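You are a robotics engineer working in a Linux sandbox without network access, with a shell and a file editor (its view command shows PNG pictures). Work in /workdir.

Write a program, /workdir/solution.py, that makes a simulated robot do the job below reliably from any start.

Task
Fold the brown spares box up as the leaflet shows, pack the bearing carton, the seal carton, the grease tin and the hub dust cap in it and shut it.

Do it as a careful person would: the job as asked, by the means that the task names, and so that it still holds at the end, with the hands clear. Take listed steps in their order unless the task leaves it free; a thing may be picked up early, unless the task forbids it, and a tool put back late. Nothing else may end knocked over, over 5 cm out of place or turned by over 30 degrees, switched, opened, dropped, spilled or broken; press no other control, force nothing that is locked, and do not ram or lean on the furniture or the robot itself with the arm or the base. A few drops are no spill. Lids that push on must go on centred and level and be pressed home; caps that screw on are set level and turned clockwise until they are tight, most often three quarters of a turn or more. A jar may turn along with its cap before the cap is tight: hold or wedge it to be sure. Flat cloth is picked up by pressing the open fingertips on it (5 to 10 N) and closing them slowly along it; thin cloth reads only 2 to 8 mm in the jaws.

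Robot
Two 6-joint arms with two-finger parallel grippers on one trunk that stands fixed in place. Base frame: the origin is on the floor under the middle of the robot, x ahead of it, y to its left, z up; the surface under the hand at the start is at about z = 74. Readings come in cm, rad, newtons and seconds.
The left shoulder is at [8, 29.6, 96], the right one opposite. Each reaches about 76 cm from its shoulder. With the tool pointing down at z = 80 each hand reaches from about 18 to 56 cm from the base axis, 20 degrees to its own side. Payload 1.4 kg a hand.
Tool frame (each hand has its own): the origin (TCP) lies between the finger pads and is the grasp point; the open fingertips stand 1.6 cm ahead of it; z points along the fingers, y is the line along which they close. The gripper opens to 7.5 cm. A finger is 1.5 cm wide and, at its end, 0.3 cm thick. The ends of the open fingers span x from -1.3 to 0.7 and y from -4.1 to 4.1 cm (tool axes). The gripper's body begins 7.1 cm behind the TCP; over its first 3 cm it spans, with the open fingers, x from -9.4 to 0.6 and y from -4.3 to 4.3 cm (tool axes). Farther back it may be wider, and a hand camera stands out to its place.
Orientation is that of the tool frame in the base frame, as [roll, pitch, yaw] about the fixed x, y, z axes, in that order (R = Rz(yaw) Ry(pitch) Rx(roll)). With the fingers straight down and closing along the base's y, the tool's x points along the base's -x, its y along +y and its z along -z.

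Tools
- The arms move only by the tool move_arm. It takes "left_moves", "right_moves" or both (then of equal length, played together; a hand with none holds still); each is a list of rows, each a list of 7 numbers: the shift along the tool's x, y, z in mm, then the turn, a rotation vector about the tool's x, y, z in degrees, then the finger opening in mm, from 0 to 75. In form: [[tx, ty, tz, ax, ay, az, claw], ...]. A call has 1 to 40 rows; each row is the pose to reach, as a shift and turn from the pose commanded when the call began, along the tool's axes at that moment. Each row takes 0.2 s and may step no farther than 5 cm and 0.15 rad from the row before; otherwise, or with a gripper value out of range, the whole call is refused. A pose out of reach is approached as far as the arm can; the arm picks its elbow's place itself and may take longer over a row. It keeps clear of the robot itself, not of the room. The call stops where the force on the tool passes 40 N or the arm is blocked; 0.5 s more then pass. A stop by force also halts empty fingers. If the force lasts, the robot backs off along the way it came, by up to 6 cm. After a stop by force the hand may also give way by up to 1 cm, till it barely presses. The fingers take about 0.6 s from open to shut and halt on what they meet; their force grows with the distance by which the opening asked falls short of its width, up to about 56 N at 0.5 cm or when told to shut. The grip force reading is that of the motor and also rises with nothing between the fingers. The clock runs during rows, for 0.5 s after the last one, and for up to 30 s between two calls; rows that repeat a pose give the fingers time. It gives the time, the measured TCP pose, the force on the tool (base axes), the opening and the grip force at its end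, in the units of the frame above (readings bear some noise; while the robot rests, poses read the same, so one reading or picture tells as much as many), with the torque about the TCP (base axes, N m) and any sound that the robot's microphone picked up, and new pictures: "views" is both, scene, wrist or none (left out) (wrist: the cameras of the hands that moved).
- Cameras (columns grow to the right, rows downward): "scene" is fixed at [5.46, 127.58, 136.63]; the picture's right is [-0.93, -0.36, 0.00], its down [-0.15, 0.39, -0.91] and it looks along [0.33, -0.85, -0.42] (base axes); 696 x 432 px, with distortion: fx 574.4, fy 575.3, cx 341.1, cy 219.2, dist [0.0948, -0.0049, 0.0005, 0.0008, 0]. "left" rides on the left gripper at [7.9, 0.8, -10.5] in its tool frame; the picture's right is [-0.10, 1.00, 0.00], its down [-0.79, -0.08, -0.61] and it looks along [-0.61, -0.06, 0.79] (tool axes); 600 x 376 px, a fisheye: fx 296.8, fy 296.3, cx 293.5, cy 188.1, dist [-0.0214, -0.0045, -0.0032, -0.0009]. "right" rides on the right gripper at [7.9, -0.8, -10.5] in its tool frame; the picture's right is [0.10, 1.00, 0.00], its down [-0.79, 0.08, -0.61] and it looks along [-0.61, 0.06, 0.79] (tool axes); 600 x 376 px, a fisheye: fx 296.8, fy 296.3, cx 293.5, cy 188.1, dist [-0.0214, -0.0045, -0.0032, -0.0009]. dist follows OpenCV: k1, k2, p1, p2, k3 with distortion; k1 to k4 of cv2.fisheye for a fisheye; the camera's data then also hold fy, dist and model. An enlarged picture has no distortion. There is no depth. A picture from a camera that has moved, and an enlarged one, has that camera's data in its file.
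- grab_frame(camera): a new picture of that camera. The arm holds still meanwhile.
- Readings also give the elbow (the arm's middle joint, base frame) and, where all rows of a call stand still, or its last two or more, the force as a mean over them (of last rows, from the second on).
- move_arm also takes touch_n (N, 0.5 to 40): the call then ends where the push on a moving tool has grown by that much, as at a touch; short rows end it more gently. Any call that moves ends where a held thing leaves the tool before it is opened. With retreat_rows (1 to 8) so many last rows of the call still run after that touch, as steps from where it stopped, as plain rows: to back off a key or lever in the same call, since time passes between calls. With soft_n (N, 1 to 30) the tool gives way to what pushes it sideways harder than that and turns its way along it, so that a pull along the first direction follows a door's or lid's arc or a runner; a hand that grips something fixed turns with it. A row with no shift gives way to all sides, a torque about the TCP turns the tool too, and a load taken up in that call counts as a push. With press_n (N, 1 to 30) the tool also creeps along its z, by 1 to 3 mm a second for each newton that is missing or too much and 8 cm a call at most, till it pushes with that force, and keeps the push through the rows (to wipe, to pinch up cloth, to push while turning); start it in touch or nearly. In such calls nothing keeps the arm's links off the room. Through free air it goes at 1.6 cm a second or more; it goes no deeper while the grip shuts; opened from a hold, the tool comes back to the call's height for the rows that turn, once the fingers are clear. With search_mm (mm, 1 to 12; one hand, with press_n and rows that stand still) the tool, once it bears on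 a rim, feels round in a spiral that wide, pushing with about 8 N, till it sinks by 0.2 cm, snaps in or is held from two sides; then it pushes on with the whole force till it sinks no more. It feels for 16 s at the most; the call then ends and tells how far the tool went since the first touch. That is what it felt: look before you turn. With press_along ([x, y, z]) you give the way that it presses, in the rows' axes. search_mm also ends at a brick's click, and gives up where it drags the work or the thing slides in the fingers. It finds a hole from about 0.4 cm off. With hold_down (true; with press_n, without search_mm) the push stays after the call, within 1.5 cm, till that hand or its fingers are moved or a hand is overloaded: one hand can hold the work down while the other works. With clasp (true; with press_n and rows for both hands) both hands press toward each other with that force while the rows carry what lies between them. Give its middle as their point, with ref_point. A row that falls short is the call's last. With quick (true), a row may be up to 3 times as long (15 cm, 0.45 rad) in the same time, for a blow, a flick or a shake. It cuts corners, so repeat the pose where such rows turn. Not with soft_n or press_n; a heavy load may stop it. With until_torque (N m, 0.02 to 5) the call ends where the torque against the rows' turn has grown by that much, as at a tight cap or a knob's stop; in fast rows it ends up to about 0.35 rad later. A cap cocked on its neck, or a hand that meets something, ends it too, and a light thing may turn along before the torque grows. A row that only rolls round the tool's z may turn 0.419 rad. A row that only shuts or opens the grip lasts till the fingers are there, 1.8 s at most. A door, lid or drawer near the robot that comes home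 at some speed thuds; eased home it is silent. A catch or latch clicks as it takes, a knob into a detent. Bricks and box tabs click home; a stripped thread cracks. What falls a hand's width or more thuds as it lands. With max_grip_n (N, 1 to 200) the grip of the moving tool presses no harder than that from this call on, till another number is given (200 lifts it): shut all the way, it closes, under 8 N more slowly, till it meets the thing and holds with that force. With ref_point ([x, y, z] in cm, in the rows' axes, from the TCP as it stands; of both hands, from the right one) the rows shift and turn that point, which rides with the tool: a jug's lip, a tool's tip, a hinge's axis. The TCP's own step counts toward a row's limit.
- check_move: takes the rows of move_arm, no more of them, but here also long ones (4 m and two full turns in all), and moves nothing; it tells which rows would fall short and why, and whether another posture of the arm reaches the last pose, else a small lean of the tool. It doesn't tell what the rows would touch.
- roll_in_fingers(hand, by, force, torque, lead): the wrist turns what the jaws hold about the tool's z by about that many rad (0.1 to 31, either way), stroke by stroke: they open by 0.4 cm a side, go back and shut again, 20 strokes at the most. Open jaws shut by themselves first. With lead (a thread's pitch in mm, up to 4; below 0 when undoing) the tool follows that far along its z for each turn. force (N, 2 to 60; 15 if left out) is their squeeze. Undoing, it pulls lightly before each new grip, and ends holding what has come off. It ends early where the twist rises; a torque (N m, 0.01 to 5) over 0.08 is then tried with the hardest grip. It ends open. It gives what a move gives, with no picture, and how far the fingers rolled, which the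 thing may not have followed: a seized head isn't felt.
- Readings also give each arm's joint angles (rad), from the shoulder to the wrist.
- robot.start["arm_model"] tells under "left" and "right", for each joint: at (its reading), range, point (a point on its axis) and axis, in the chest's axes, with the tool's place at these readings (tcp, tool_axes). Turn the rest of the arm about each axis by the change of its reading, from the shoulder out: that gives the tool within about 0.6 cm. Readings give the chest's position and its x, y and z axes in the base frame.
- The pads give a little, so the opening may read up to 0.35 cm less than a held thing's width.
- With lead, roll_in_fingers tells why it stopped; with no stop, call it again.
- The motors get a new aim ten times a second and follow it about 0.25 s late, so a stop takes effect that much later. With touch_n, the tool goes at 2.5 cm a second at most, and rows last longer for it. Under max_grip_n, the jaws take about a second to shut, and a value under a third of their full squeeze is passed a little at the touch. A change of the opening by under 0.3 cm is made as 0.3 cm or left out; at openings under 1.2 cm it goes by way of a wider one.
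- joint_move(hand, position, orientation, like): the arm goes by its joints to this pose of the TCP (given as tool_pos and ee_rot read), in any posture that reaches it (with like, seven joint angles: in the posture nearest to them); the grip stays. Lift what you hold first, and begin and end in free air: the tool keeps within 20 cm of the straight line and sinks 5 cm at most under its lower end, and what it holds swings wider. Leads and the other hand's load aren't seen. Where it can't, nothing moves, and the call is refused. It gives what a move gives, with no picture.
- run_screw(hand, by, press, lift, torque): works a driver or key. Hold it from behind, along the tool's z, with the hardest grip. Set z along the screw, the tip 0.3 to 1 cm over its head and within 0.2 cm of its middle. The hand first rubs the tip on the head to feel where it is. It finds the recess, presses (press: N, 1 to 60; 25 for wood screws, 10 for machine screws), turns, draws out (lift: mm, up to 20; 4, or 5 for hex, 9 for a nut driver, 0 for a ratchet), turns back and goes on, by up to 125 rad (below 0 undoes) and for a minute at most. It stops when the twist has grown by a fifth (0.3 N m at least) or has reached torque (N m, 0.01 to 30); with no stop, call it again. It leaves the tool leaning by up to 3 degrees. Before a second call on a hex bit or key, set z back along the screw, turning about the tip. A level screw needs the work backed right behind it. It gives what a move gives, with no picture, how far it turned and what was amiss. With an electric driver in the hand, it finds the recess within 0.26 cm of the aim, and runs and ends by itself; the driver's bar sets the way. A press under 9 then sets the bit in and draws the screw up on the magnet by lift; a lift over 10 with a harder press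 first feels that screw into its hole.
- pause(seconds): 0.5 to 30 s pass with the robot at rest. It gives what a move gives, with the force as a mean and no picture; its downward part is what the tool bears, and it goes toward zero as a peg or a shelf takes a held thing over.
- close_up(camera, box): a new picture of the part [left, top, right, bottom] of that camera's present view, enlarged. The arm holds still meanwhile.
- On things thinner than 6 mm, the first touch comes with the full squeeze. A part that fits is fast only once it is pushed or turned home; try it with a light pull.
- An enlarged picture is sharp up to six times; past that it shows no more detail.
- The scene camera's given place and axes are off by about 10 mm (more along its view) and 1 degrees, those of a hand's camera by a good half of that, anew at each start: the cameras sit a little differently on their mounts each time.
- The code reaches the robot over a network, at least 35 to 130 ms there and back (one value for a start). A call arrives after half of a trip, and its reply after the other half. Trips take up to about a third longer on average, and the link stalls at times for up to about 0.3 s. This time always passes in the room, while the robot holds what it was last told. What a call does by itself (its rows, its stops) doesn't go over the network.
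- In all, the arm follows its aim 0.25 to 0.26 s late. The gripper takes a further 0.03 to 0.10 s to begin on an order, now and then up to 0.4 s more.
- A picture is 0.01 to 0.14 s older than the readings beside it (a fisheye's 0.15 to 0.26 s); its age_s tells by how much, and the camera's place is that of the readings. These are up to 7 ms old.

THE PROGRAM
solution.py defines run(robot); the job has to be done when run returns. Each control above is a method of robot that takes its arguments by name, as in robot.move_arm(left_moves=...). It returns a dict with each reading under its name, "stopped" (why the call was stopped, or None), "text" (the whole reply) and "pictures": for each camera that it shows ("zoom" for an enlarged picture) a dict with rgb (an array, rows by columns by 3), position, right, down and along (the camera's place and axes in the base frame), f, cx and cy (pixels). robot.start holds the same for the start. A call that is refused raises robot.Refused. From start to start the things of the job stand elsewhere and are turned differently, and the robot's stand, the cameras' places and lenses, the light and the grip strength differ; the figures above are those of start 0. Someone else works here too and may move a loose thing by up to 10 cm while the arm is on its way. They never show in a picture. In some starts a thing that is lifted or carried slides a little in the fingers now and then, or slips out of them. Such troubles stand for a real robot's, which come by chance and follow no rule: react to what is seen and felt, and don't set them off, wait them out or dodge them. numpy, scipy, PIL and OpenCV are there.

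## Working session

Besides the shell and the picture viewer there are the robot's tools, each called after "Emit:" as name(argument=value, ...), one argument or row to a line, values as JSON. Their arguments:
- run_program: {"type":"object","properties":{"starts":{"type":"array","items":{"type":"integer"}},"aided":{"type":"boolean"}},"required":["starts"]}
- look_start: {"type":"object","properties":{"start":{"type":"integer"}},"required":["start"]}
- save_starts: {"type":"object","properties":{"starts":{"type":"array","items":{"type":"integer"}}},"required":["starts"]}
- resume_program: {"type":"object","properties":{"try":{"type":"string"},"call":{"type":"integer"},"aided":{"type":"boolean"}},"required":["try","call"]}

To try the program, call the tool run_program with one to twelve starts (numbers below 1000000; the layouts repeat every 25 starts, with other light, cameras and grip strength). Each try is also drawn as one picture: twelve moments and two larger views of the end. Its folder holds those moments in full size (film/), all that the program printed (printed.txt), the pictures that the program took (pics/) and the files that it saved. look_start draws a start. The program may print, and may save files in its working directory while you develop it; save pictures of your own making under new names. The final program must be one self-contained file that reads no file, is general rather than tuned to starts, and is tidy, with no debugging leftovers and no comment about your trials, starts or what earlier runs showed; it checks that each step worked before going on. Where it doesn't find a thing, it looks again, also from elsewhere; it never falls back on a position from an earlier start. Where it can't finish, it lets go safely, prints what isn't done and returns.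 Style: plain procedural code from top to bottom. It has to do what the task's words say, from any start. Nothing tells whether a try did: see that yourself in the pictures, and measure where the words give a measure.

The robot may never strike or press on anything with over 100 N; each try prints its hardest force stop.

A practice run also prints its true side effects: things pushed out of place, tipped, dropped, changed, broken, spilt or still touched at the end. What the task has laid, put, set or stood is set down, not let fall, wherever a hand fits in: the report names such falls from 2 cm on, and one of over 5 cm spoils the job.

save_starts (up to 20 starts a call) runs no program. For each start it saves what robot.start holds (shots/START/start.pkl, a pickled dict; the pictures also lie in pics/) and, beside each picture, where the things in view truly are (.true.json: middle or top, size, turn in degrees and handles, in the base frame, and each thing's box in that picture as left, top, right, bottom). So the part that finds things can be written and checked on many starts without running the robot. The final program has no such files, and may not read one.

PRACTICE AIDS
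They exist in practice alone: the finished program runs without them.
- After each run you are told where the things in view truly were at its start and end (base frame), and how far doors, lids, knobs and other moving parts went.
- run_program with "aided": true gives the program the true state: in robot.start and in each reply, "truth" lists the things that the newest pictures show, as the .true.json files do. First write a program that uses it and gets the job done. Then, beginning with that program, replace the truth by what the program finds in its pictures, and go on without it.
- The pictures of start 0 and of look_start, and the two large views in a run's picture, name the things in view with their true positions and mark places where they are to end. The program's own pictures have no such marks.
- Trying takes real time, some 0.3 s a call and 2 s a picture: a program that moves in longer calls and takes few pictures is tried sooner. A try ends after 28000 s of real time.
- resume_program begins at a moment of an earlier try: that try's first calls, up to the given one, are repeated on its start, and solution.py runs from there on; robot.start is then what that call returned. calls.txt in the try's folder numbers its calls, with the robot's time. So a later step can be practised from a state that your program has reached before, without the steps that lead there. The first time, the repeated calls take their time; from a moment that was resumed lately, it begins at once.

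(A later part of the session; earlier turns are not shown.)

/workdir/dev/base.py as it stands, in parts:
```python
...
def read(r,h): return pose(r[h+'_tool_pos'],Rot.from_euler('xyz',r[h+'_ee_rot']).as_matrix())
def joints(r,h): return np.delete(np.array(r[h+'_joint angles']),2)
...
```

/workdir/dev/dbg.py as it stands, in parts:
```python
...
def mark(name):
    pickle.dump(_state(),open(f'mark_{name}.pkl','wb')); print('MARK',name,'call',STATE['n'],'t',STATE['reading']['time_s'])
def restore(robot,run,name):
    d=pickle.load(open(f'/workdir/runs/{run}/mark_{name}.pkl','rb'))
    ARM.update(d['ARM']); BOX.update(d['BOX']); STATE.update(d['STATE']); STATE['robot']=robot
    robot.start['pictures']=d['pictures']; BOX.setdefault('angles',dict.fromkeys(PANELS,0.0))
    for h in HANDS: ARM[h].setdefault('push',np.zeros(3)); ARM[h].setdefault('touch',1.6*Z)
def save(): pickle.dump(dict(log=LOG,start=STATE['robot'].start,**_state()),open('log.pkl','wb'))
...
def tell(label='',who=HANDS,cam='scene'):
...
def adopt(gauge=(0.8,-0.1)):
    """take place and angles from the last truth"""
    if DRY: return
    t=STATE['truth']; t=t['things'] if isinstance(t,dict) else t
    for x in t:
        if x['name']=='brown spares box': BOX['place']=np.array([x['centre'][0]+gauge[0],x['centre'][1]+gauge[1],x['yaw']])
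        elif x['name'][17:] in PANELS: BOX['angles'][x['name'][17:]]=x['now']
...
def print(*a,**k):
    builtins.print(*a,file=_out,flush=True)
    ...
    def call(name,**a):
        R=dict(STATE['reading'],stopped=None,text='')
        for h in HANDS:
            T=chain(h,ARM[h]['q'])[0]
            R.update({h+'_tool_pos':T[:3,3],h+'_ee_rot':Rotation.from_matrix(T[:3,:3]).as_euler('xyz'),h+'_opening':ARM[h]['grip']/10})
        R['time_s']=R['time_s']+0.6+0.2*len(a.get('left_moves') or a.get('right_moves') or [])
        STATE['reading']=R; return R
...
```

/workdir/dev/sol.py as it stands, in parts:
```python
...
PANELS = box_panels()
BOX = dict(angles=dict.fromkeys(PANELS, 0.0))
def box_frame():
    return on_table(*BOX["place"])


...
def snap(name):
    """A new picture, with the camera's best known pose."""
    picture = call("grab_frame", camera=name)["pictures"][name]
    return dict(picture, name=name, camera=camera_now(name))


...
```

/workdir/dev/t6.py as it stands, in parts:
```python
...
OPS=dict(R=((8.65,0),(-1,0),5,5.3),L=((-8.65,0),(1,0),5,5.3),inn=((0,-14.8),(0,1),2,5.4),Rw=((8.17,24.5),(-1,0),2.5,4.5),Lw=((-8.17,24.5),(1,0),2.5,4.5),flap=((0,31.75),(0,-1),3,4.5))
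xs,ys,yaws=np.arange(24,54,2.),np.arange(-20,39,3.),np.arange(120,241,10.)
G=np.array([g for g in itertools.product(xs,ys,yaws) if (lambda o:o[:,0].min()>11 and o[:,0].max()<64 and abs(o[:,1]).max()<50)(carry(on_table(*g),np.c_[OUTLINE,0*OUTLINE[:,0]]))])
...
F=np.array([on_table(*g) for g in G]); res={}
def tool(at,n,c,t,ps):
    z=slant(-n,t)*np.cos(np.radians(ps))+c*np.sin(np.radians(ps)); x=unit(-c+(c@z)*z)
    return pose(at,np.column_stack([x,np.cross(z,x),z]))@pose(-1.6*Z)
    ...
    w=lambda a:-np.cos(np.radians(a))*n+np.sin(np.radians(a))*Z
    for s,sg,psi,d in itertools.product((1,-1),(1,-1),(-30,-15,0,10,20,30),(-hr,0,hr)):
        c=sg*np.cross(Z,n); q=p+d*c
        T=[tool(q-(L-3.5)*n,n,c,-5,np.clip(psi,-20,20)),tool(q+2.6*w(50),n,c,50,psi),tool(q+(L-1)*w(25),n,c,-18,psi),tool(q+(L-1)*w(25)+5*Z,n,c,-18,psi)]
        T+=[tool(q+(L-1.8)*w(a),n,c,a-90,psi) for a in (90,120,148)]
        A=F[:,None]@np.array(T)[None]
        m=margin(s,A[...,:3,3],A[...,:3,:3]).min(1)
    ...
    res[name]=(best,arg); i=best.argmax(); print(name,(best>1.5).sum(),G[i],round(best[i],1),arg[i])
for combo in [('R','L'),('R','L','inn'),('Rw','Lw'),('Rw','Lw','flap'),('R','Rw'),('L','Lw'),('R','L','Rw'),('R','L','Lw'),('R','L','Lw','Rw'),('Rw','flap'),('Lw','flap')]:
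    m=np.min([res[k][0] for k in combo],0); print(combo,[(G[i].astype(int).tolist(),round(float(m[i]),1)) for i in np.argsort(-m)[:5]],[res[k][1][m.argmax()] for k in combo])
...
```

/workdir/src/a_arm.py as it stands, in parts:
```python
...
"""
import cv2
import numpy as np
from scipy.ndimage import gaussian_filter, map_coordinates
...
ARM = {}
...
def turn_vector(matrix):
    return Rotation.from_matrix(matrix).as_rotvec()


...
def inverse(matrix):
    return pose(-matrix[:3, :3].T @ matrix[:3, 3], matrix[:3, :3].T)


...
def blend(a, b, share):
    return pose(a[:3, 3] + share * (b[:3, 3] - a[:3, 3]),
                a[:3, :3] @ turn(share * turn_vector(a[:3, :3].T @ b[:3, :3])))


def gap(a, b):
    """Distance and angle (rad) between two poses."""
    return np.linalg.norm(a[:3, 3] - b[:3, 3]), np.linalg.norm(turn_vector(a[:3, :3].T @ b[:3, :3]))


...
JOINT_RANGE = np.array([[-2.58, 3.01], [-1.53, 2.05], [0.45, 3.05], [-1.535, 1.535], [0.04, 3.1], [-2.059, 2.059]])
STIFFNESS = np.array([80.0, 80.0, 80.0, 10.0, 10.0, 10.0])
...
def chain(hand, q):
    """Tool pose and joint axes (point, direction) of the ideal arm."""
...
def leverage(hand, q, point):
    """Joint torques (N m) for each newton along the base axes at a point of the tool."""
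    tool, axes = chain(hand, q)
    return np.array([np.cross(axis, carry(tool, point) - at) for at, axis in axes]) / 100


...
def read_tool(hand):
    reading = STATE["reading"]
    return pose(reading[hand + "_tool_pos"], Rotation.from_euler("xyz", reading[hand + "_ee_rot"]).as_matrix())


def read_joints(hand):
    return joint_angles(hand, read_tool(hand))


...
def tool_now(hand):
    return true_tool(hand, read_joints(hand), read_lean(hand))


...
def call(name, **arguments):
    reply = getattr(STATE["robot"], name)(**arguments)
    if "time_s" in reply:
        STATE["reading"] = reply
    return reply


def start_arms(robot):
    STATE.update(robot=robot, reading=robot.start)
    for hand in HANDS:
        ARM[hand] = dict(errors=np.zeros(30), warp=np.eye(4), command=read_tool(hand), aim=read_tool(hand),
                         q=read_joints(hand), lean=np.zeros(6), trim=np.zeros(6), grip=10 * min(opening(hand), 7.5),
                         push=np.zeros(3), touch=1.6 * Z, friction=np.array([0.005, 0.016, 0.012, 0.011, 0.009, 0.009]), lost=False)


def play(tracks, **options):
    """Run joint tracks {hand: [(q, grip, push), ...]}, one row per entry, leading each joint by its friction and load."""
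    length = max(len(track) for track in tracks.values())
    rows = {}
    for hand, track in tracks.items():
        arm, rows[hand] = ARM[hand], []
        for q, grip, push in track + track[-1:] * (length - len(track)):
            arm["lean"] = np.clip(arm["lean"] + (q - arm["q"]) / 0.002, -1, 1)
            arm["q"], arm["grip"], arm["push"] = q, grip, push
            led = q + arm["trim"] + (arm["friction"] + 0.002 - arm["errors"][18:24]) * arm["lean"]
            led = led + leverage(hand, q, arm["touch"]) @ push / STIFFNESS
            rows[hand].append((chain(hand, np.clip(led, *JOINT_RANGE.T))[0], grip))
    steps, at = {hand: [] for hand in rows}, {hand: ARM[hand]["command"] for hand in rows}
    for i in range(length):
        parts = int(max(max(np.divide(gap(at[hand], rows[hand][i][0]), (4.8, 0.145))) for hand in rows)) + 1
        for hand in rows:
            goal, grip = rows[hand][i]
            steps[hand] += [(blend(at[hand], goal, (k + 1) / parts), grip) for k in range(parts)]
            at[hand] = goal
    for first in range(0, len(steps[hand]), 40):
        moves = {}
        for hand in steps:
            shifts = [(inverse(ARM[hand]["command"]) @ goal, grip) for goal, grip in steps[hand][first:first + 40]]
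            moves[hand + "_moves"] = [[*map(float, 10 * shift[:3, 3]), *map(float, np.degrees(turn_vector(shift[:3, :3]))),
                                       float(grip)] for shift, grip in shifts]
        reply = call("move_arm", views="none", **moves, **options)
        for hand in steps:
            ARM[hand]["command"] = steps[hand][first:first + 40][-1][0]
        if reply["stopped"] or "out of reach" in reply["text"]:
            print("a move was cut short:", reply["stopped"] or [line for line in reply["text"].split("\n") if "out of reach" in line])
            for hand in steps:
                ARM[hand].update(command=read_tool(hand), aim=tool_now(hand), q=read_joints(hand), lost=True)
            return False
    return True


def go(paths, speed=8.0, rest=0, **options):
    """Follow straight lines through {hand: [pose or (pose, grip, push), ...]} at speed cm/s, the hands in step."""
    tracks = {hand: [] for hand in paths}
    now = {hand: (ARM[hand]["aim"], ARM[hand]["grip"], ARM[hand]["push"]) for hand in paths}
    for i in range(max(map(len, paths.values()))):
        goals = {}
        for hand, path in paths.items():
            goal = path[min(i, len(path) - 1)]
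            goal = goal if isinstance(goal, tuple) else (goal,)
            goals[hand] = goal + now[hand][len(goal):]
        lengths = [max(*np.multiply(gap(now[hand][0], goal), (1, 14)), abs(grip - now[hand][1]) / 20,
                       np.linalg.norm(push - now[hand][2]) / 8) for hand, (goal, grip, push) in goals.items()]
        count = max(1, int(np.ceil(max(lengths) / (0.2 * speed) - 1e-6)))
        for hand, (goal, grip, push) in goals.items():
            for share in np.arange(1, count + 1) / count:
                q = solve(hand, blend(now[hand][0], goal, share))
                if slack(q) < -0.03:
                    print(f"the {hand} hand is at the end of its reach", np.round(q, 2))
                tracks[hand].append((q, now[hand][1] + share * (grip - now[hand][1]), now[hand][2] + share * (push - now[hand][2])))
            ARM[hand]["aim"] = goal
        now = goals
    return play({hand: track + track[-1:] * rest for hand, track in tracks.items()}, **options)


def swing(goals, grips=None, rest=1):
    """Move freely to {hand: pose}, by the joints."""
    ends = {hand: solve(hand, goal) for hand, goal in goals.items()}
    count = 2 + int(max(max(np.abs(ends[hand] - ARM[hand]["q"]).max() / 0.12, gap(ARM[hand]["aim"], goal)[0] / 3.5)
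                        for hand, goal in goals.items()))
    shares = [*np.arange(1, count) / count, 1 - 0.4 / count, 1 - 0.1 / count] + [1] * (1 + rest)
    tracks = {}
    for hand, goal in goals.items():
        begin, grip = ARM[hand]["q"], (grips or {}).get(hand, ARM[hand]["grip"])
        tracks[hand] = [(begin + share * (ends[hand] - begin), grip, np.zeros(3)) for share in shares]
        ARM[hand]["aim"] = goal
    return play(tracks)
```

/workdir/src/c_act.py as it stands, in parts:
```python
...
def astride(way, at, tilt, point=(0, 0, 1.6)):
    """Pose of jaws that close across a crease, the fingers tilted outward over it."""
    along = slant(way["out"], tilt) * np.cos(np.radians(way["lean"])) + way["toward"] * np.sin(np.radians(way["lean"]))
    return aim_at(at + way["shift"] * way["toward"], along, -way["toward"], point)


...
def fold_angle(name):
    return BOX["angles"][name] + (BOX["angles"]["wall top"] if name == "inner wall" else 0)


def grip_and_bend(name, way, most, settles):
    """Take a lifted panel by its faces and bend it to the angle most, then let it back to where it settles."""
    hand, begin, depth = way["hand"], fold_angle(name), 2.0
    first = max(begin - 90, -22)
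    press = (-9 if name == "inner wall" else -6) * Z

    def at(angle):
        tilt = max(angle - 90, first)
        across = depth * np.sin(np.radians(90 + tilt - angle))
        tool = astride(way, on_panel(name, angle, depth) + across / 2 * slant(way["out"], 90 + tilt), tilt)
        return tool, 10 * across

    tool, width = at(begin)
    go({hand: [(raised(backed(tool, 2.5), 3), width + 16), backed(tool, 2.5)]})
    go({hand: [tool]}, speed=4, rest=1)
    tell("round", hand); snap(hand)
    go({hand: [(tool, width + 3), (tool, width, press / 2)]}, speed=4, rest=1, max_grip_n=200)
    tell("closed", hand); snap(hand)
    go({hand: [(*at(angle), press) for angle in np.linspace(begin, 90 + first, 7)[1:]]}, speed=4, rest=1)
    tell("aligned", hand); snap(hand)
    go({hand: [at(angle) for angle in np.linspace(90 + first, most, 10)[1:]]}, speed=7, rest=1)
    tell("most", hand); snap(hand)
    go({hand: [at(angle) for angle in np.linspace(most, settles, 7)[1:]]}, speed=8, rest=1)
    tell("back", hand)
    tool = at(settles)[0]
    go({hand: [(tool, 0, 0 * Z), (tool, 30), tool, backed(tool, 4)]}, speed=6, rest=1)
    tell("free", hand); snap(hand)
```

View /tmp/a.png

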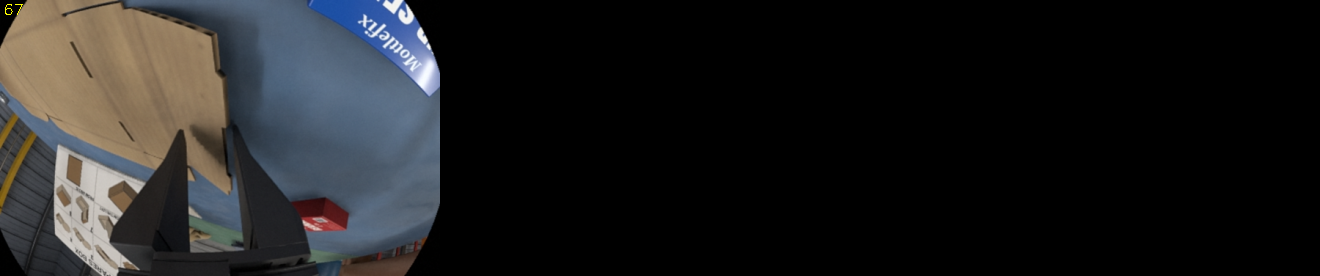

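```bash
cd /workdir; python3 - <<'EOF'
import pickle
L=pickle.load(open('runs/028_start8/log.pkl','rb'))['log']
print(L[-1]['r']['text'][:900]); print(L[-1]['args']['left_moves'])
s=open('src/a_arm.py').read()
a=s.index('def play(tracks'); b=s.index('def go(paths')
s=s[:a]+'''def play(tracks, **options):
    """Run joint tracks {hand: [(q, grip, push), ...]}, one row per entry, leading each joint by its friction and load."""
    length = max(len(track) for track in tracks.values())
    rows = {}
    for hand, track in tracks.items():
        arm, rows[hand] = ARM[hand], []
        for q, grip, push in track + track[-1:] * (length - len(track)):
            arm["lean"] = np.clip(arm["lean"] + (q - arm["q"]) / 0.002, -1, 1)
            arm["q"], arm["grip"], arm["push"] = q, grip, push
            led = q + (arm["friction"] + 0.002 - arm["errors"][18:24]) * arm["lean"]
            led = led + leverage(hand, q, arm["touch"]) @ push / STIFFNESS
            rows[hand].append((chain(hand, np.clip(led, *JOINT_RANGE.T))[0], grip))
    done = 0
    while done < length:
        steps, reached, at = {hand: [] for hand in rows}, [], {hand: ARM[hand]["command"] for hand in rows}
        for i in range(done, length):
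            parts = int(max(max(np.divide(gap(at[hand], rows[hand][i][0]), (4.8, 0.145))) for hand in rows)) + 1
            reached += [i] * (parts - 1) + [i + 1]
            for hand in rows:
                goal, grip = rows[hand][i]
                steps[hand] += [(blend(at[hand], goal, (k + 1) / parts), grip) for k in range(parts)]
                at[hand] = goal
        moves = {}
        for hand in steps:
            shifts = [(inverse(ARM[hand]["command"]) @ goal, grip) for goal, grip in steps[hand][:40]]
            moves[hand + "_moves"] = [[*map(float, 10 * shift[:3, 3]), *map(float, np.degrees(turn_vector(shift[:3, :3]))),
                                       float(grip)] for shift, grip in shifts]
            ARM[hand]["command"] = steps[hand][:40][-1][0]
        reply = call("move_arm", views="none", **moves, **options)
        done, stop = reached[:40][-1], reply["stopped"] or ""
        if stop or "out of reach" in reply["text"]:
            print("a move was cut short:", stop or "out of reach")
            for hand in steps:
                ARM[hand].update(command=read_tool(hand), lost=True)
            row = re.search(r"row (\\d+)", stop)
            if "held thing left" in stop and row:
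                done = reached[min(int(row[1]), len(reached)) - 1]
            else:
                for hand in steps:
                    ARM[hand].update(aim=tool_now(hand), q=read_joints(hand), push=np.zeros(3))
                return False
    return True


def find_command(hand):
    """After a stop the commanded pose is known only roughly: set it anew, in free air."""
    if ARM[hand]["lost"]:
        command = ARM[hand]["command"]
        call("joint_move", hand=hand, position=command[:3, 3].tolist(),
             orientation=Rotation.from_matrix(command[:3, :3]).as_euler("xyz").tolist())
        ARM[hand]["lost"] = False


'''+s[b:]
s=s.replace('import cv2\n','import re\n\nimport cv2\n',1).replace(' trim=np.zeros(6),','')
s=s.replace('''    """Move freely to {hand: pose}, by the joints."""
''','''    """Move freely to {hand: pose}, by the joints."""
    for hand in goals:
        find_command(hand)
''')
open('src/a_arm.py','w').write(s)
s=open('src/c_act.py').read()
s=s.replace('''    go({hand: [(tool, width + 3), (tool, width, press / 2)]}, speed=4, rest=1, max_grip_n=200)
''','''    go({hand: [(tool, width + 3), (tool, 0, press / 2)]}, speed=4, rest=1, max_grip_n=20)
''').replace('''    go({hand: [(*at(angle), press) for angle in np.linspace(begin, 90 + first, 7)[1:]]}, speed=4, rest=1)
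''','''    go({hand: [(at(angle)[0], 0, press) for angle in np.linspace(begin, 90 + first, 7)[1:]]}, speed=4, rest=1, max_grip_n=200)
''').replace("[at(angle) for angle in","[at(angle)[0] for angle in")
open('src/c_act.py','w').write(s)
EOF
cat > dev/e2.py <<'EOF'
def run(robot):
    restore(robot,'028_start8','a')
    try:
        name='inner wall'
        way={'hand': 'left', 'out': -Y, 'toward': -X, 'lean': 20, 'shift': 0}
        grip_and_bend(name,way,145,75)
        mark('b')
    finally: save()
EOF
dev/dry dev/e2.py
```

```text
time_s: 130.1
left_tool_pos: [45.83, 23.85, 76.27]
left_ee_rot: [-2.737, 0.298, -3.105]
left_wrist_force: [-0.6, 0.5, 1.3]
left_torque: [-0.02, -0.11, 0.02]
left_opening: 1.55
left_finger_force: 5.6
left_joint angles: [-0.01, 0.682, 0.0, 1.881, 0.269, 1.175, 0.028]
left_elbow: [24.71, 30.2, 116.5]
right_tool_pos: [29.17, -35.85, 99.81]
right_ee_rot: [3.131, -0.047, 2.869]
right_wrist_force: [0.5, -0.3, 0.0]
right_torque: [-0.02, 0.0, -0.01]
right_opening: 7.5
right_finger_force: 0.0
right_joint angles: [-0.258, 0.084, 0.0, 1.676, 1.428, 1.56, 0.014]
right_elbow: [10.1, -31.12, 122.31]
left joints allow a turn about the tool's z of: [2.094, -2.094]
chest position: [-0.02, -0.01, 95.99]
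chest axes: [[1.0, 0.0, 0.0001], [0.0, 1.0, 0.0], [-0.0001, 0.0, 1.0]]
stopped in row 3 (left hand): the held thing left the tool; the commanded pose is now the measured one
[[-7.017959546828934e-08, -3.4369188384175686e-07, 2.2262895527092041e-07, 9.235913795475866e-08, -1.603925580530516e-08, -8.672455065670446e-08, 17.55545515314421], [15.243236097447976, 7.844353839741373, 5.791322123272025, -1.7413660128238604, 2.5126274209379584, -0.5452607502209501, 14.55545515314421], [15.243236097447976, 7.844353839741373, 5.791322123272025, -1.741366012823861, 2.512627420937958, -0.54526075022095, 14.55545515314421]]
dry end t 141
```

Emit:
resume_program(
  try="028_start8",
  call=63,
  aided=true,
)

```text
start 8: the program ran to its end; ended at 143 s after 18 calls; force stops 0; side effects: none; picture: runs/029_start8/film.png
truly, at the start (base frame, cm): brown spares box middle [44.7, 5.0, 74.1], turned 176.0 degrees; bearing carton middle [57.9, 33.8, 75.0], turned -130.0 degrees; brown spares box inside top [44.7, 4.8, 74.3], turned 176.0 degrees; seal carton middle [35.3, 32.0, 74.9], turned -110.0 degrees; grease tin middle [41.4, -41.4, 75.1], turned 3.0 degrees; hub dust cap middle [50.4, -45.9, 75.1], turned -155.0 degrees; brown spares box right back ear middle [32.5, -5.9, 74.1], turned to 0.0 degrees (shut 90.0, open 0.0); brown spares box right lid wing middle [32.7, -17.7, 74.1], turned to 0.0 degrees (shut 90.0, open 0.0); brown spares box back wall middle [43.8, -6.8, 74.1], turned to -0.0 degrees (shut 90.0, open 0.0); brown spares box lid middle [43.0, -18.1, 74.1], turned to 0.0 degrees (shut 90.0, open 0.0); brown spares box right side middle [33.4, 5.8, 74.1], turned to 0.0 degrees (shut 90.0, open 0.0); brown spares box lid flap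 middle [42.2, -28.9, 74.1], turned to 0.0 degrees (shut 90.0, open 0.0); brown spares box left lid wing middle [53.2, -19.2, 74.1], turned to 0.0 degrees (shut 90.0, open 0.0); brown spares box left back ear middle [55.1, -7.6, 74.1], turned to 0.0 degrees (shut 90.0, open 0.0); brown spares box right front ear middle [34.3, 17.5, 74.1], turned to -0.0 degrees (shut 90.0, open 0.0); brown spares box left side middle [56.0, 4.1, 74.1], turned to 0.0 degrees (shut 90.0, open 0.0)
truly, at the end (base frame, cm): brown spares box middle [44.6, 5.4, 74.2], turned 176.0 degrees; bearing carton middle [57.9, 33.8, 75.0], turned -130.0 degrees; brown spares box inside top [44.5, 5.2, 74.3], turned 176.0 degrees; seal carton middle [35.3, 32.0, 74.9], turned -110.0 degrees; grease tin middle [41.4, -41.4, 75.1], turned 3.0 degrees; hub dust cap middle [50.4, -45.9, 75.1], turned -155.0 degrees; brown spares box inner wall middle [45.6, 21.3, 76.6], turned to 72.8 degrees (shut 90.0, open 0.0); brown spares box wall top middle [45.6, 20.1, 74.2], turned to -0.8 degrees (shut 90.0, open 0.0); brown spares box front wall middle [45.4, 17.2, 74.2], turned to -0.1 degrees (shut 90.0, open 0.0); brown spares box right front ear middle [34.1, 17.8, 74.2], turned to 0.0 degrees (shut 90.0, open 0.0); brown spares box left front ear middle [56.6, 16.3, 74.2], turned to 0.0 degrees (shut 90.0, open 0.0); brown spares box right side middle [33.3, 6.1, 74.2], turned to 0.0 degrees (shut 90.0, open 0.0); brown spares box left side middle [55.8, 4.6, 74.2], turned to 0.0 degrees (shut 90.0, open 0.0); brown spares box lid flap middle [42.2, -28.5, 74.1], turned to -0.0 degrees (shut 90.0, open 0.0); brown spares box back wall middle [43.8, -6.4, 74.2], turned to 0.0 degrees (shut 90.0, open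 0.0); brown spares box right back ear middle [32.5, -5.6, 74.2], turned to 0.0 degrees (shut 90.0, open 0.0)
truly, parts that move: brown spares box right back ear turns from 90 (shut) to 0 (open) degrees: 0 at the start, 0 to 0 on the way, 0 at the end; brown spares box right lid wing turns from 90 (shut) to 0 (open) degrees: 0 at the start, 0 to 0 on the way, 0 at the end; brown spares box back wall turns from 90 (shut) to 0 (open) degrees: -0 at the start, -0 to -0 on the way, 0 at the end; brown spares box lid turns from 90 (shut) to 0 (open) degrees: 0 at the start, 0 to 0 on the way, 0 at the end; brown spares box right side turns from 90 (shut) to 0 (open) degrees: 0 at the start, 0 to 0 on the way, 0 at the end; brown spares box lid flap turns from 90 (shut) to 0 (open) degrees: 0 at the start, 0 to 0 on the way, -0 at the end; brown spares box left lid wing turns from 90 (shut) to 0 (open) degrees: 0 at the start, 0 to 0 on the way, 0 at the end; brown spares box left back ear turns from 90 (shut) to 0 (open) degrees: 0 at the start, 0 to 0 on the way, 0 at the end
```

```bash
cd /workdir; dev/o; dev/z 3 440 0 999 left
```

```text
/workdir/runs/029_start8
[66] round: box 44.7,5.1,176 inn=22 | l tip(0.13 -18.62 1.06) rot(-0 -0 0) F(-1 1 -2) o3.04 g0
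[69] closed: box 44.8,4.8,175 inn=26 | l tip(-0.28 -18.44 1.37) rot(1 0 0) F(-1 1 -8) o1.55 g18
[72] aligned: box 44.8,4.7,175 inn=59 top=8 | l tip(-0.25 -16.45 3.51) rot(-0 0 -0) F(-0 1 -11) o0.22 g50
[75] most: box 44.8,4.7,175 inn=140 top=5 | l tip(-0.06 -11.50 2.20) rot(0 0 -1) F(0 -1 -8) o0.2 g50
[78] back: box 44.6,5.4,176 inn=76 | l tip(0.44 -16.43 3.61) rot(-1 -1 0) F(-2 2 -13) o0.2 g50
[80] free: box 44.6,5.4,176 inn=73 | l tip(1.43 -16.69 6.99) rot(-0 -0 -0) F(1 -0 3) o3.01 g0
MARK b call 81 t 142.9
5 (552, 1320, 3)
```

View /tmp/a.png

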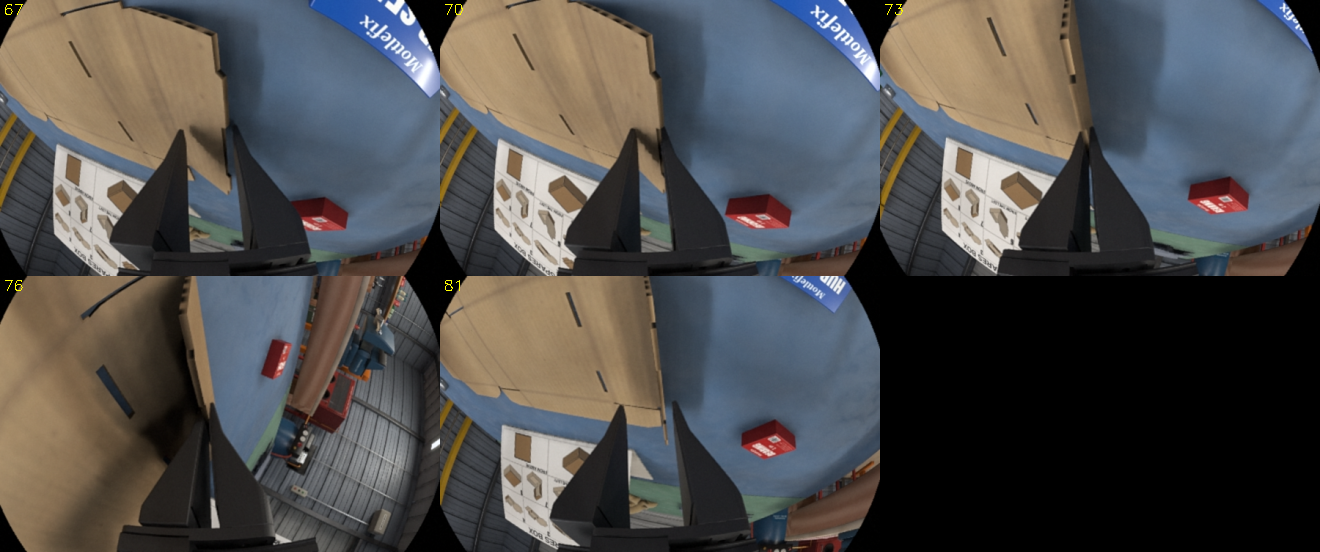

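```bash
cd /workdir; cat >> src/c_act.py <<'EOF'


def press_flat(name, way, most):
    """With one fingertip on the neighbour, draw a standing panel over with the other finger and press it down."""
    hand, out, panel = way["hand"], way["out"], PANELS[name]
    crease, length = panel["crease"], panel["length"]
    inner = -np.sign((inverse(box_frame()) @ astride(way, crease, 0))[:3, 1] @ out)
    inside = length + 0.6

    def tip(width):
        return np.array([0.5 * np.sign(way["lean"]), inner * (width / 2 + 0.16), 1.44])

    def at(height, tilt, width, inside=inside):
        return astride(way, crease - (inside + 0.16) * out + (height + 0.01) * Z, tilt, tip(width))

    def jaws(angle):
        along, back = np.array([np.cos(np.radians(angle)), np.sin(np.radians(angle))]), np.array([inside + 0.16, -0.31])
        normal = along[::-1] * [1, -1]
        edge, touch = back + length * along + 0.15 * normal, back + (length - 1.4) * along + 0.31 * normal
        tilt = min(np.degrees(np.arctan2(touch[1], touch[0])), 0.9 * (angle - 80))
        closing = np.array([np.cos(np.radians(tilt)), np.sin(np.radians(tilt))])
        width = min(max(edge @ closing - 0.16, touch @ closing - 0.32), 7.5)
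        return at(0.3, tilt, width), 10 * width

    start = min(inside, 6.9 - length * np.cos(np.radians(fold_angle(name))))
    go({hand: [(at(length + 2, 0, 7.5, start), 75), at(length - 1, 0, 7.5, start)]})
    ARM[hand]["touch"] = tip(0.5)
    go({hand: [at(1.5, 0, 7.5), at(0.3, 2, 7.5), (at(0.3, 2, 7.5), 75, -18 * Z)]}, speed=5)
    tell("down", hand); snap(hand)
    last = 85
    for most in most:
        go({hand: [jaws(angle) for angle in np.arange(last + 5, most + 1, 5)]}, speed=5, rest=1, max_grip_n=200)
        tell(f"at {most}", hand); snap(hand)
        last = most
    go({hand: [jaws(angle) for angle in np.arange(most, 94, -5)] + [(at(0.3, 2, 7.5), 75), (at(0.3, 2, 7.5), 75, 0 * Z)]}, speed=7)
    tell("back", hand)
    go({hand: [at(2, 0, 7.5, inside - 2), at(length + 2, 0, 7.5, inside - 2)]})
    ARM[hand]["touch"] = 1.6 * Z
    tell("free", hand); snap(hand)
EOF
cat > dev/e2.py <<'EOF'
def run(robot):
    restore(robot,'029_start8','b')
    try:
        name='inner wall'
        BOX['place']=np.array([45.4,5.3,176]); BOX['angles'][name]=73
        way={'hand': 'left', 'out': -Y, 'toward': -X, 'lean': 20, 'shift': 0}
        press_flat(name,way,(120,150,175))
        adopt()
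        press_flat(name,way,(175,175,175,175,175,175,175,175,175,175)[:1])
        mark('b')
    finally: save()
EOF
sed -i 's/        last = most$/        last = most\n    if BOX["angles"][name] != 73: call("pause", seconds=20); tell("held", hand)/' src/c_act.py
dev/dry dev/e2.py
```

```text
dry end t 179
```

Emit:
resume_program(
  try="029_start8",
  call=81,
  aided=true,
)

```text
start 8: the program ran to its end; ended at 202 s after 32 calls; force stops 0; side effects: none; picture: runs/030_start8/film.png
truly, at the start (base frame, cm): brown spares box middle [44.7, 5.0, 74.1], turned 176.0 degrees; bearing carton middle [57.9, 33.8, 75.0], turned -130.0 degrees; brown spares box inside top [44.7, 4.8, 74.3], turned 176.0 degrees; seal carton middle [35.3, 32.0, 74.9], turned -110.0 degrees; grease tin middle [41.4, -41.4, 75.1], turned 3.0 degrees; hub dust cap middle [50.4, -45.9, 75.1], turned -155.0 degrees; brown spares box right back ear middle [32.5, -5.9, 74.1], turned to 0.0 degrees (shut 90.0, open 0.0); brown spares box right lid wing middle [32.7, -17.7, 74.1], turned to 0.0 degrees (shut 90.0, open 0.0); brown spares box back wall middle [43.8, -6.8, 74.1], turned to -0.0 degrees (shut 90.0, open 0.0); brown spares box lid middle [43.0, -18.1, 74.1], turned to 0.0 degrees (shut 90.0, open 0.0); brown spares box right side middle [33.4, 5.8, 74.1], turned to 0.0 degrees (shut 90.0, open 0.0); brown spares box lid flap middle [42.2, -28.9, 74.1], turned to 0.0 degrees (shut 90.0, open 0.0); brown spares box left lid wing middle [53.2, -19.2, 74.1], turned to 0.0 degrees (shut 90.0, open 0.0); brown spares box left back ear middle [55.1, -7.6, 74.1], turned to 0.0 degrees (shut 90.0, open 0.0); brown spares box right front ear middle [34.3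, 17.5, 74.1], turned to -0.0 degrees (shut 90.0, open 0.0); brown spares box left side middle [56.0, 4.1, 74.1], turned to 0.0 degrees (shut 90.0, open 0.0)
truly, at the end (base frame, cm): brown spares box middle [44.6, 5.3, 74.2], turned 176.0 degrees; bearing carton middle [57.9, 33.8, 75.0], turned -130.0 degrees; brown spares box inside top [44.5, 5.1, 74.3], turned 176.0 degrees; seal carton middle [35.3, 32.0, 74.9], turned -110.0 degrees; grease tin middle [41.4, -41.4, 75.1], turned 3.0 degrees; hub dust cap middle [50.4, -45.9, 75.1], turned -155.0 degrees; brown spares box inner wall middle [45.5, 19.7, 76.8], turned to 92.5 degrees (shut 90.0, open 0.0); brown spares box wall top middle [45.6, 20.1, 74.2], turned to 12.2 degrees (shut 90.0, open 0.0); brown spares box front wall middle [45.4, 17.1, 74.2], turned to 0.1 degrees (shut 90.0, open 0.0); brown spares box right front ear middle [34.1, 17.8, 74.2], turned to 0.1 degrees (shut 90.0, open 0.0); brown spares box left front ear middle [56.6, 16.3, 74.2], turned to 0.1 degrees (shut 90.0, open 0.0); brown spares box right side middle [33.3, 6.1, 74.2], turned to 0.0 degrees (shut 90.0, open 0.0); brown spares box left side middle [55.8, 4.5, 74.2], turned to 0.0 degrees (shut 90.0, open 0.0); brown spares box back wall middle [43.8, -6.5, 74.2], turned to -0.3 degrees (shut 90.0, open 0.0); brown spares box lid flap middle [42.3, -28.6, 74.2], turned to 0.0 degrees (shut 90.0, open 0.0); brown spares box right back ear middle [32.5, -5.7, 74.2], turned to 0.0 degrees (shut 90.0, open 0.0)
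truly, parts that move: brown spares box right back ear turns from 90 (shut) to 0 (open) degrees: 0 at the start, 0 to 0 on the way, 0 at the end; brown spares box right lid wing turns from 90 (shut) to 0 (open) degrees: 0 at the start, 0 to 0 on the way, 0 at the end; brown spares box back wall turns from 90 (shut) to 0 (open) degrees: -0 at the start, -0.3 to -0 on the way, -0.3 at the end; brown spares box lid turns from 90 (shut) to 0 (open) degrees: 0 at the start, 0 to 0 on the way, 0 at the end; brown spares box right side turns from 90 (shut) to 0 (open) degrees: 0 at the start, 0 to 0 on the way, 0 at the end; brown spares box lid flap turns from 90 (shut) to 0 (open) degrees: 0 at the start, 0 to 0 on the way, 0 at the end; brown spares box left lid wing turns from 90 (shut) to 0 (open) degrees: 0 at the start, 0 to 0 on the way, 0 at the end; brown spares box left back ear turns from 90 (shut) to 0 (open) degrees: 0 at the start, 0 to 0 on the way, 0 at the end
```

```bash
cd /workdir; dev/o; dev/z 4 330 0 999 left
```

```text
/workdir/runs/030_start8
[84] down: box 44.6,5.3,176 inn=73 | l tip(0.41 -12.70 0.41) rot(0 -1 0) F(-1 -0 -19) o7.46 g0
[87] at 120: box 44.6,5.3,176 inn=115 F=4 top=6 | l tip(0.39 -10.74 1.58) rot(1 -1 0) F(-0 -0 -15) o5.0 g0
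[90] at 150: box 44.6,5.3,176 inn=144 top=9 | l tip(0.38 -10.03 0.97) rot(1 -0 0) F(-1 -1 -20) o3.04 g0
[93] at 175: box 44.6,5.3,176 inn=154 top=25 | l tip(0.33 -9.86 0.43) rot(-0 -0 0) F(-0 0 -19) o1.97 g0
[96] back: box 44.6,5.3,176 inn=89 top=10 | l tip(-0.06 -12.86 0.55) rot(1 0 1) F(0 -0 2) o7.5 g0
[98] free: box 44.6,5.3,176 inn=89 top=10 | l tip(-0.60 -15.41 7.03) rot(-0 0 0) F(2 0 6) o7.5 g0
[102] down: box 44.6,5.3,176 inn=89 top=10 | l tip(0.28 -12.64 0.41) rot(0 -1 0) F(-1 -0 -20) o7.46 g0
[105] at 175: box 44.6,5.3,176 inn=154 top=26 | l tip(0.23 -9.88 0.44) rot(-1 -0 -0) F(-0 0 -19) o1.89 g0
[108] held: box 44.6,5.3,176 inn=154 top=26 | l tip(0.22 -9.89 0.46) rot(-0 -0 -0) F(-0 0 -18) o1.89 g0
[110] back: box 44.6,5.3,176 inn=92 top=12 | l tip(0.02 -12.88 0.55) rot(1 -0 0) F(-0 -0 1) o7.46 g0
[112] free: box 44.6,5.3,176 inn=92 top=12 | l tip(-0.57 -15.33 7.00) rot(-0 0 0) F(2 0 6) o7.46 g0
MARK b call 113 t 202.2
8 (414, 1320, 3)
```

View /tmp/a.png

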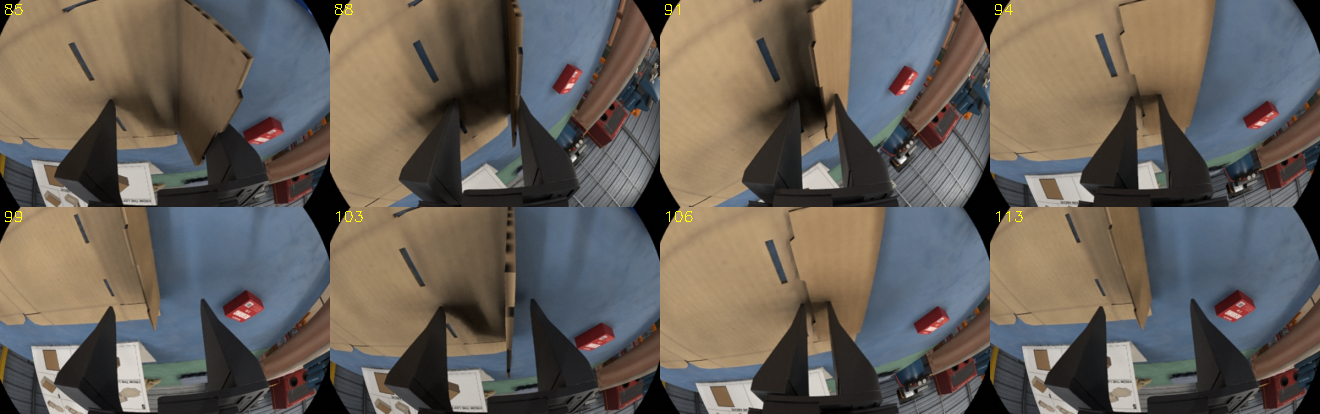

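```bash
cd /workdir
cd dev; python3 - <<'EOF'
s=open('t6.py').read()
a=s.index("        T=[tool(q-(L-3.5)"); b=s.index("        A=F[:,None]")
s=s[:a]+"""        T=[tool(q-(L-3.5)*n,n,c,-5,psi),tool(q+2.6*w(44),n,c,44,psi),tool(q+(L-1)*w(20),n,c,-22,psi),tool(q+(L-1)*w(20)+5*Z,n,c,-22,psi)]
        T+=[tool(q+(L-2)*w(110),n,c,20,psi),tool(q+4.4*n+1.3*Z,n,c,40,psi),tool(q+2*n+7*Z,n,c,0,psi)]
"""+s[b:]
s=s.replace("(-30,-15,0,10,20,30)","(-20,-10,0,10,20,30)").replace("np.arange(24,54,2.)","np.arange(24,54,1.)").replace("np.arange(120,241,10.)","np.arange(130,231,5.)")
s=s.replace("[('R','L'),('R','L','inn'),('Rw','Lw'),('Rw','Lw','flap'),('R','Rw'),('L','Lw'),('R','L','Rw'),('R','L','Lw'),('R','L','Lw','Rw'),('Rw','flap'),('Lw','flap')]","[('R','L'),('Rw','Lw','flap'),('R','L','Lw','Rw'),('R','L','Lw','Rw','flap','inn')]")
s+="""
m=np.min([res[k][0] for k in OPS],0)
for yaw in yaws:
    k=np.nonzero(G[:,2]==yaw)[0]
    if len(k): i=k[m[k].argmax()]; print(G[i],round(m[i],1),(m[k]>2).sum(),{n:round(float(res[n][0][i]),1) for n in OPS})
"""
open('t6.py','w').write(s)
EOF
python3 t6.py
```

```text
3500
R 832 [ 45. -14. 145.] 8.2 (-1, 1, 20, 5)
L 1783 [ 42.  -5. 135.] 13.3 (-1, -1, 30, 5)
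inn 2756 [ 50.  22. 180.] 18.6 (1, 1, 30, 2)
Rw 727 [ 35.  28. 220.] 13.1 (1, -1, 30, 2.5)
Lw 1228 [ 32.  25. 225.] 12.3 (1, 1, 30, -2.5)
flap 2780 [ 39.   4. 205.] 18.6 (-1, -1, 30, 3)
('R', 'L') [([45, -11, 145], 8.2), ([45, -8, 145], 8.2), ([45, -5, 145], 8.1), ([45, -2, 145], 8.1), ([45, 1, 145], 8.1)] [(-1, 1, 20, 5), (-1, -1, 30, -5)]
('Rw', 'Lw', 'flap') [([32, 19, 225], 11.7), ([32, 22, 225], 11.2), ([32, 16, 225], 10.6), ([32, 28, 220], 10.4), ([32, 22, 220], 10.4)] [(1, -1, 30, 2.5), (1, 1, 30, -2.5), (-1, -1, 30, -3)]
('R', 'L', 'Lw', 'Rw') [([32, 25, 225], 0.9), ([32, 28, 225], 0.9), ([32, 22, 225], 0.5), ([33, 22, 225], 0.3), ([33, 16, 225], 0.3)] [(1, -1, -20, 5), (1, 1, 10, 5), (1, 1, 30, -2.5), (1, -1, 30, 2.5)]
('R', 'L', 'Lw', 'Rw', 'flap', 'inn') [([44, -11, 160], -0.3), ([42, -8, 165], -0.4), ([45, -14, 155], -0.5), ([40, -5, 170], -0.6), ([40, -8, 170], -0.6)] [(-1, 1, 30, 5), (-1, 1, -20, 5), (-1, 1, -20, -2.5), (-1, 1, -20, 2.5), (-1, -1, -10, 3), (1, 1, 30, -2)]
[ 43.  16. 135.] -3.3 0 {'R': 1.9, 'L': 9.4, 'inn': 7.3, 'Rw': -3.3, 'Lw': 0.1, 'flap': -3.3}
[ 43.  16. 140.] -3.3 0 {'R': 1.0, 'L': 9.2, 'inn': 11.3, 'Rw': -3.3, 'Lw': 1.5, 'flap': -2.7}
[ 45. -14. 145.] -2.9 0 {'R': 8.2, 'L': 8.0, 'inn': 15.3, 'Rw': -2.9, 'Lw': 3.4, 'flap': 2.1}
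[ 45. -14. 150.] -1.8 0 {'R': 7.3, 'L': 3.9, 'inn': 13.1, 'Rw': -1.8, 'Lw': 2.1, 'flap': 3.0}
[ 45. -14. 155.] -0.5 0 {'R': 6.6, 'L': -0.3, 'inn': 10.3, 'Rw': -0.5, 'Lw': 1.6, 'flap': 6.0}
[ 44. -11. 160.] -0.3 0 {'R': 5.0, 'L': -0.3, 'inn': 11.9, 'Rw': -0.1, 'Lw': 1.0, 'flap': 7.1}
[ 42.  -8. 165.] -0.4 0 {'R': 2.8, 'L': 0.1, 'inn': 12.9, 'Rw': -0.4, 'Lw': 1.1, 'flap': 7.4}
[ 40.  -8. 170.] -0.6 0 {'R': 1.1, 'L': -0.4, 'inn': 10.1, 'Rw': -0.6, 'Lw': -0.5, 'flap': 8.5}
[ 38.  -5. 175.] -1.2 0 {'R': -0.9, 'L': -0.5, 'inn': 7.5, 'Rw': -1.2, 'Lw': -0.5, 'flap': 9.9}
[ 36. -11. 180.] -2.7 0 {'R': -2.7, 'L': -0.7, 'inn': 3.0, 'Rw': -2.0, 'Lw': -0.2, 'flap': 9.3}
[ 36.  25. 185.] -2.1 0 {'R': -2.1, 'L': -0.3, 'inn': 8.3, 'Rw': -0.2, 'Lw': -2.1, 'flap': 8.0}
[ 37.  28. 190.] -1.7 0 {'R': -0.2, 'L': -1.6, 'inn': 7.4, 'Rw': 2.4, 'Lw': -1.7, 'flap': 8.1}
[ 34. -11. 195.] -2.6 0 {'R': -2.6, 'L': 2.6, 'inn': -1.0, 'Rw': 2.3, 'Lw': -2.1, 'flap': 11.2}
[ 34.  25. 200.] -2.0 0 {'R': -2.0, 'L': 2.9, 'inn': 5.0, 'Rw': 4.5, 'Lw': -0.4, 'flap': 12.4}
[ 34.  25. 205.] -1.2 0 {'R': -1.2, 'L': 4.2, 'inn': 3.1, 'Rw': 6.2, 'Lw': 0.0, 'flap': 14.5}
[ 34.  28. 210.] -0.6 0 {'R': -0.6, 'L': 4.4, 'inn': 1.3, 'Rw': 8.3, 'Lw': 2.2, 'flap': 13.4}
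[ 34.  22. 215.] -0.6 0 {'R': -0.6, 'L': 6.3, 'inn': -0.5, 'Rw': 10.7, 'Lw': 1.1, 'flap': 16.2}
[ 34.  16. 220.] -2.1 0 {'R': 0.3, 'L': 7.9, 'inn': -2.1, 'Rw': 10.8, 'Lw': -1.6, 'flap': 14.4}
[ 32. -14. 225.] -3.6 0 {'R': -0.6, 'L': 5.6, 'inn': -3.6, 'Rw': 9.9, 'Lw': -1.7, 'flap': -0.9}
```

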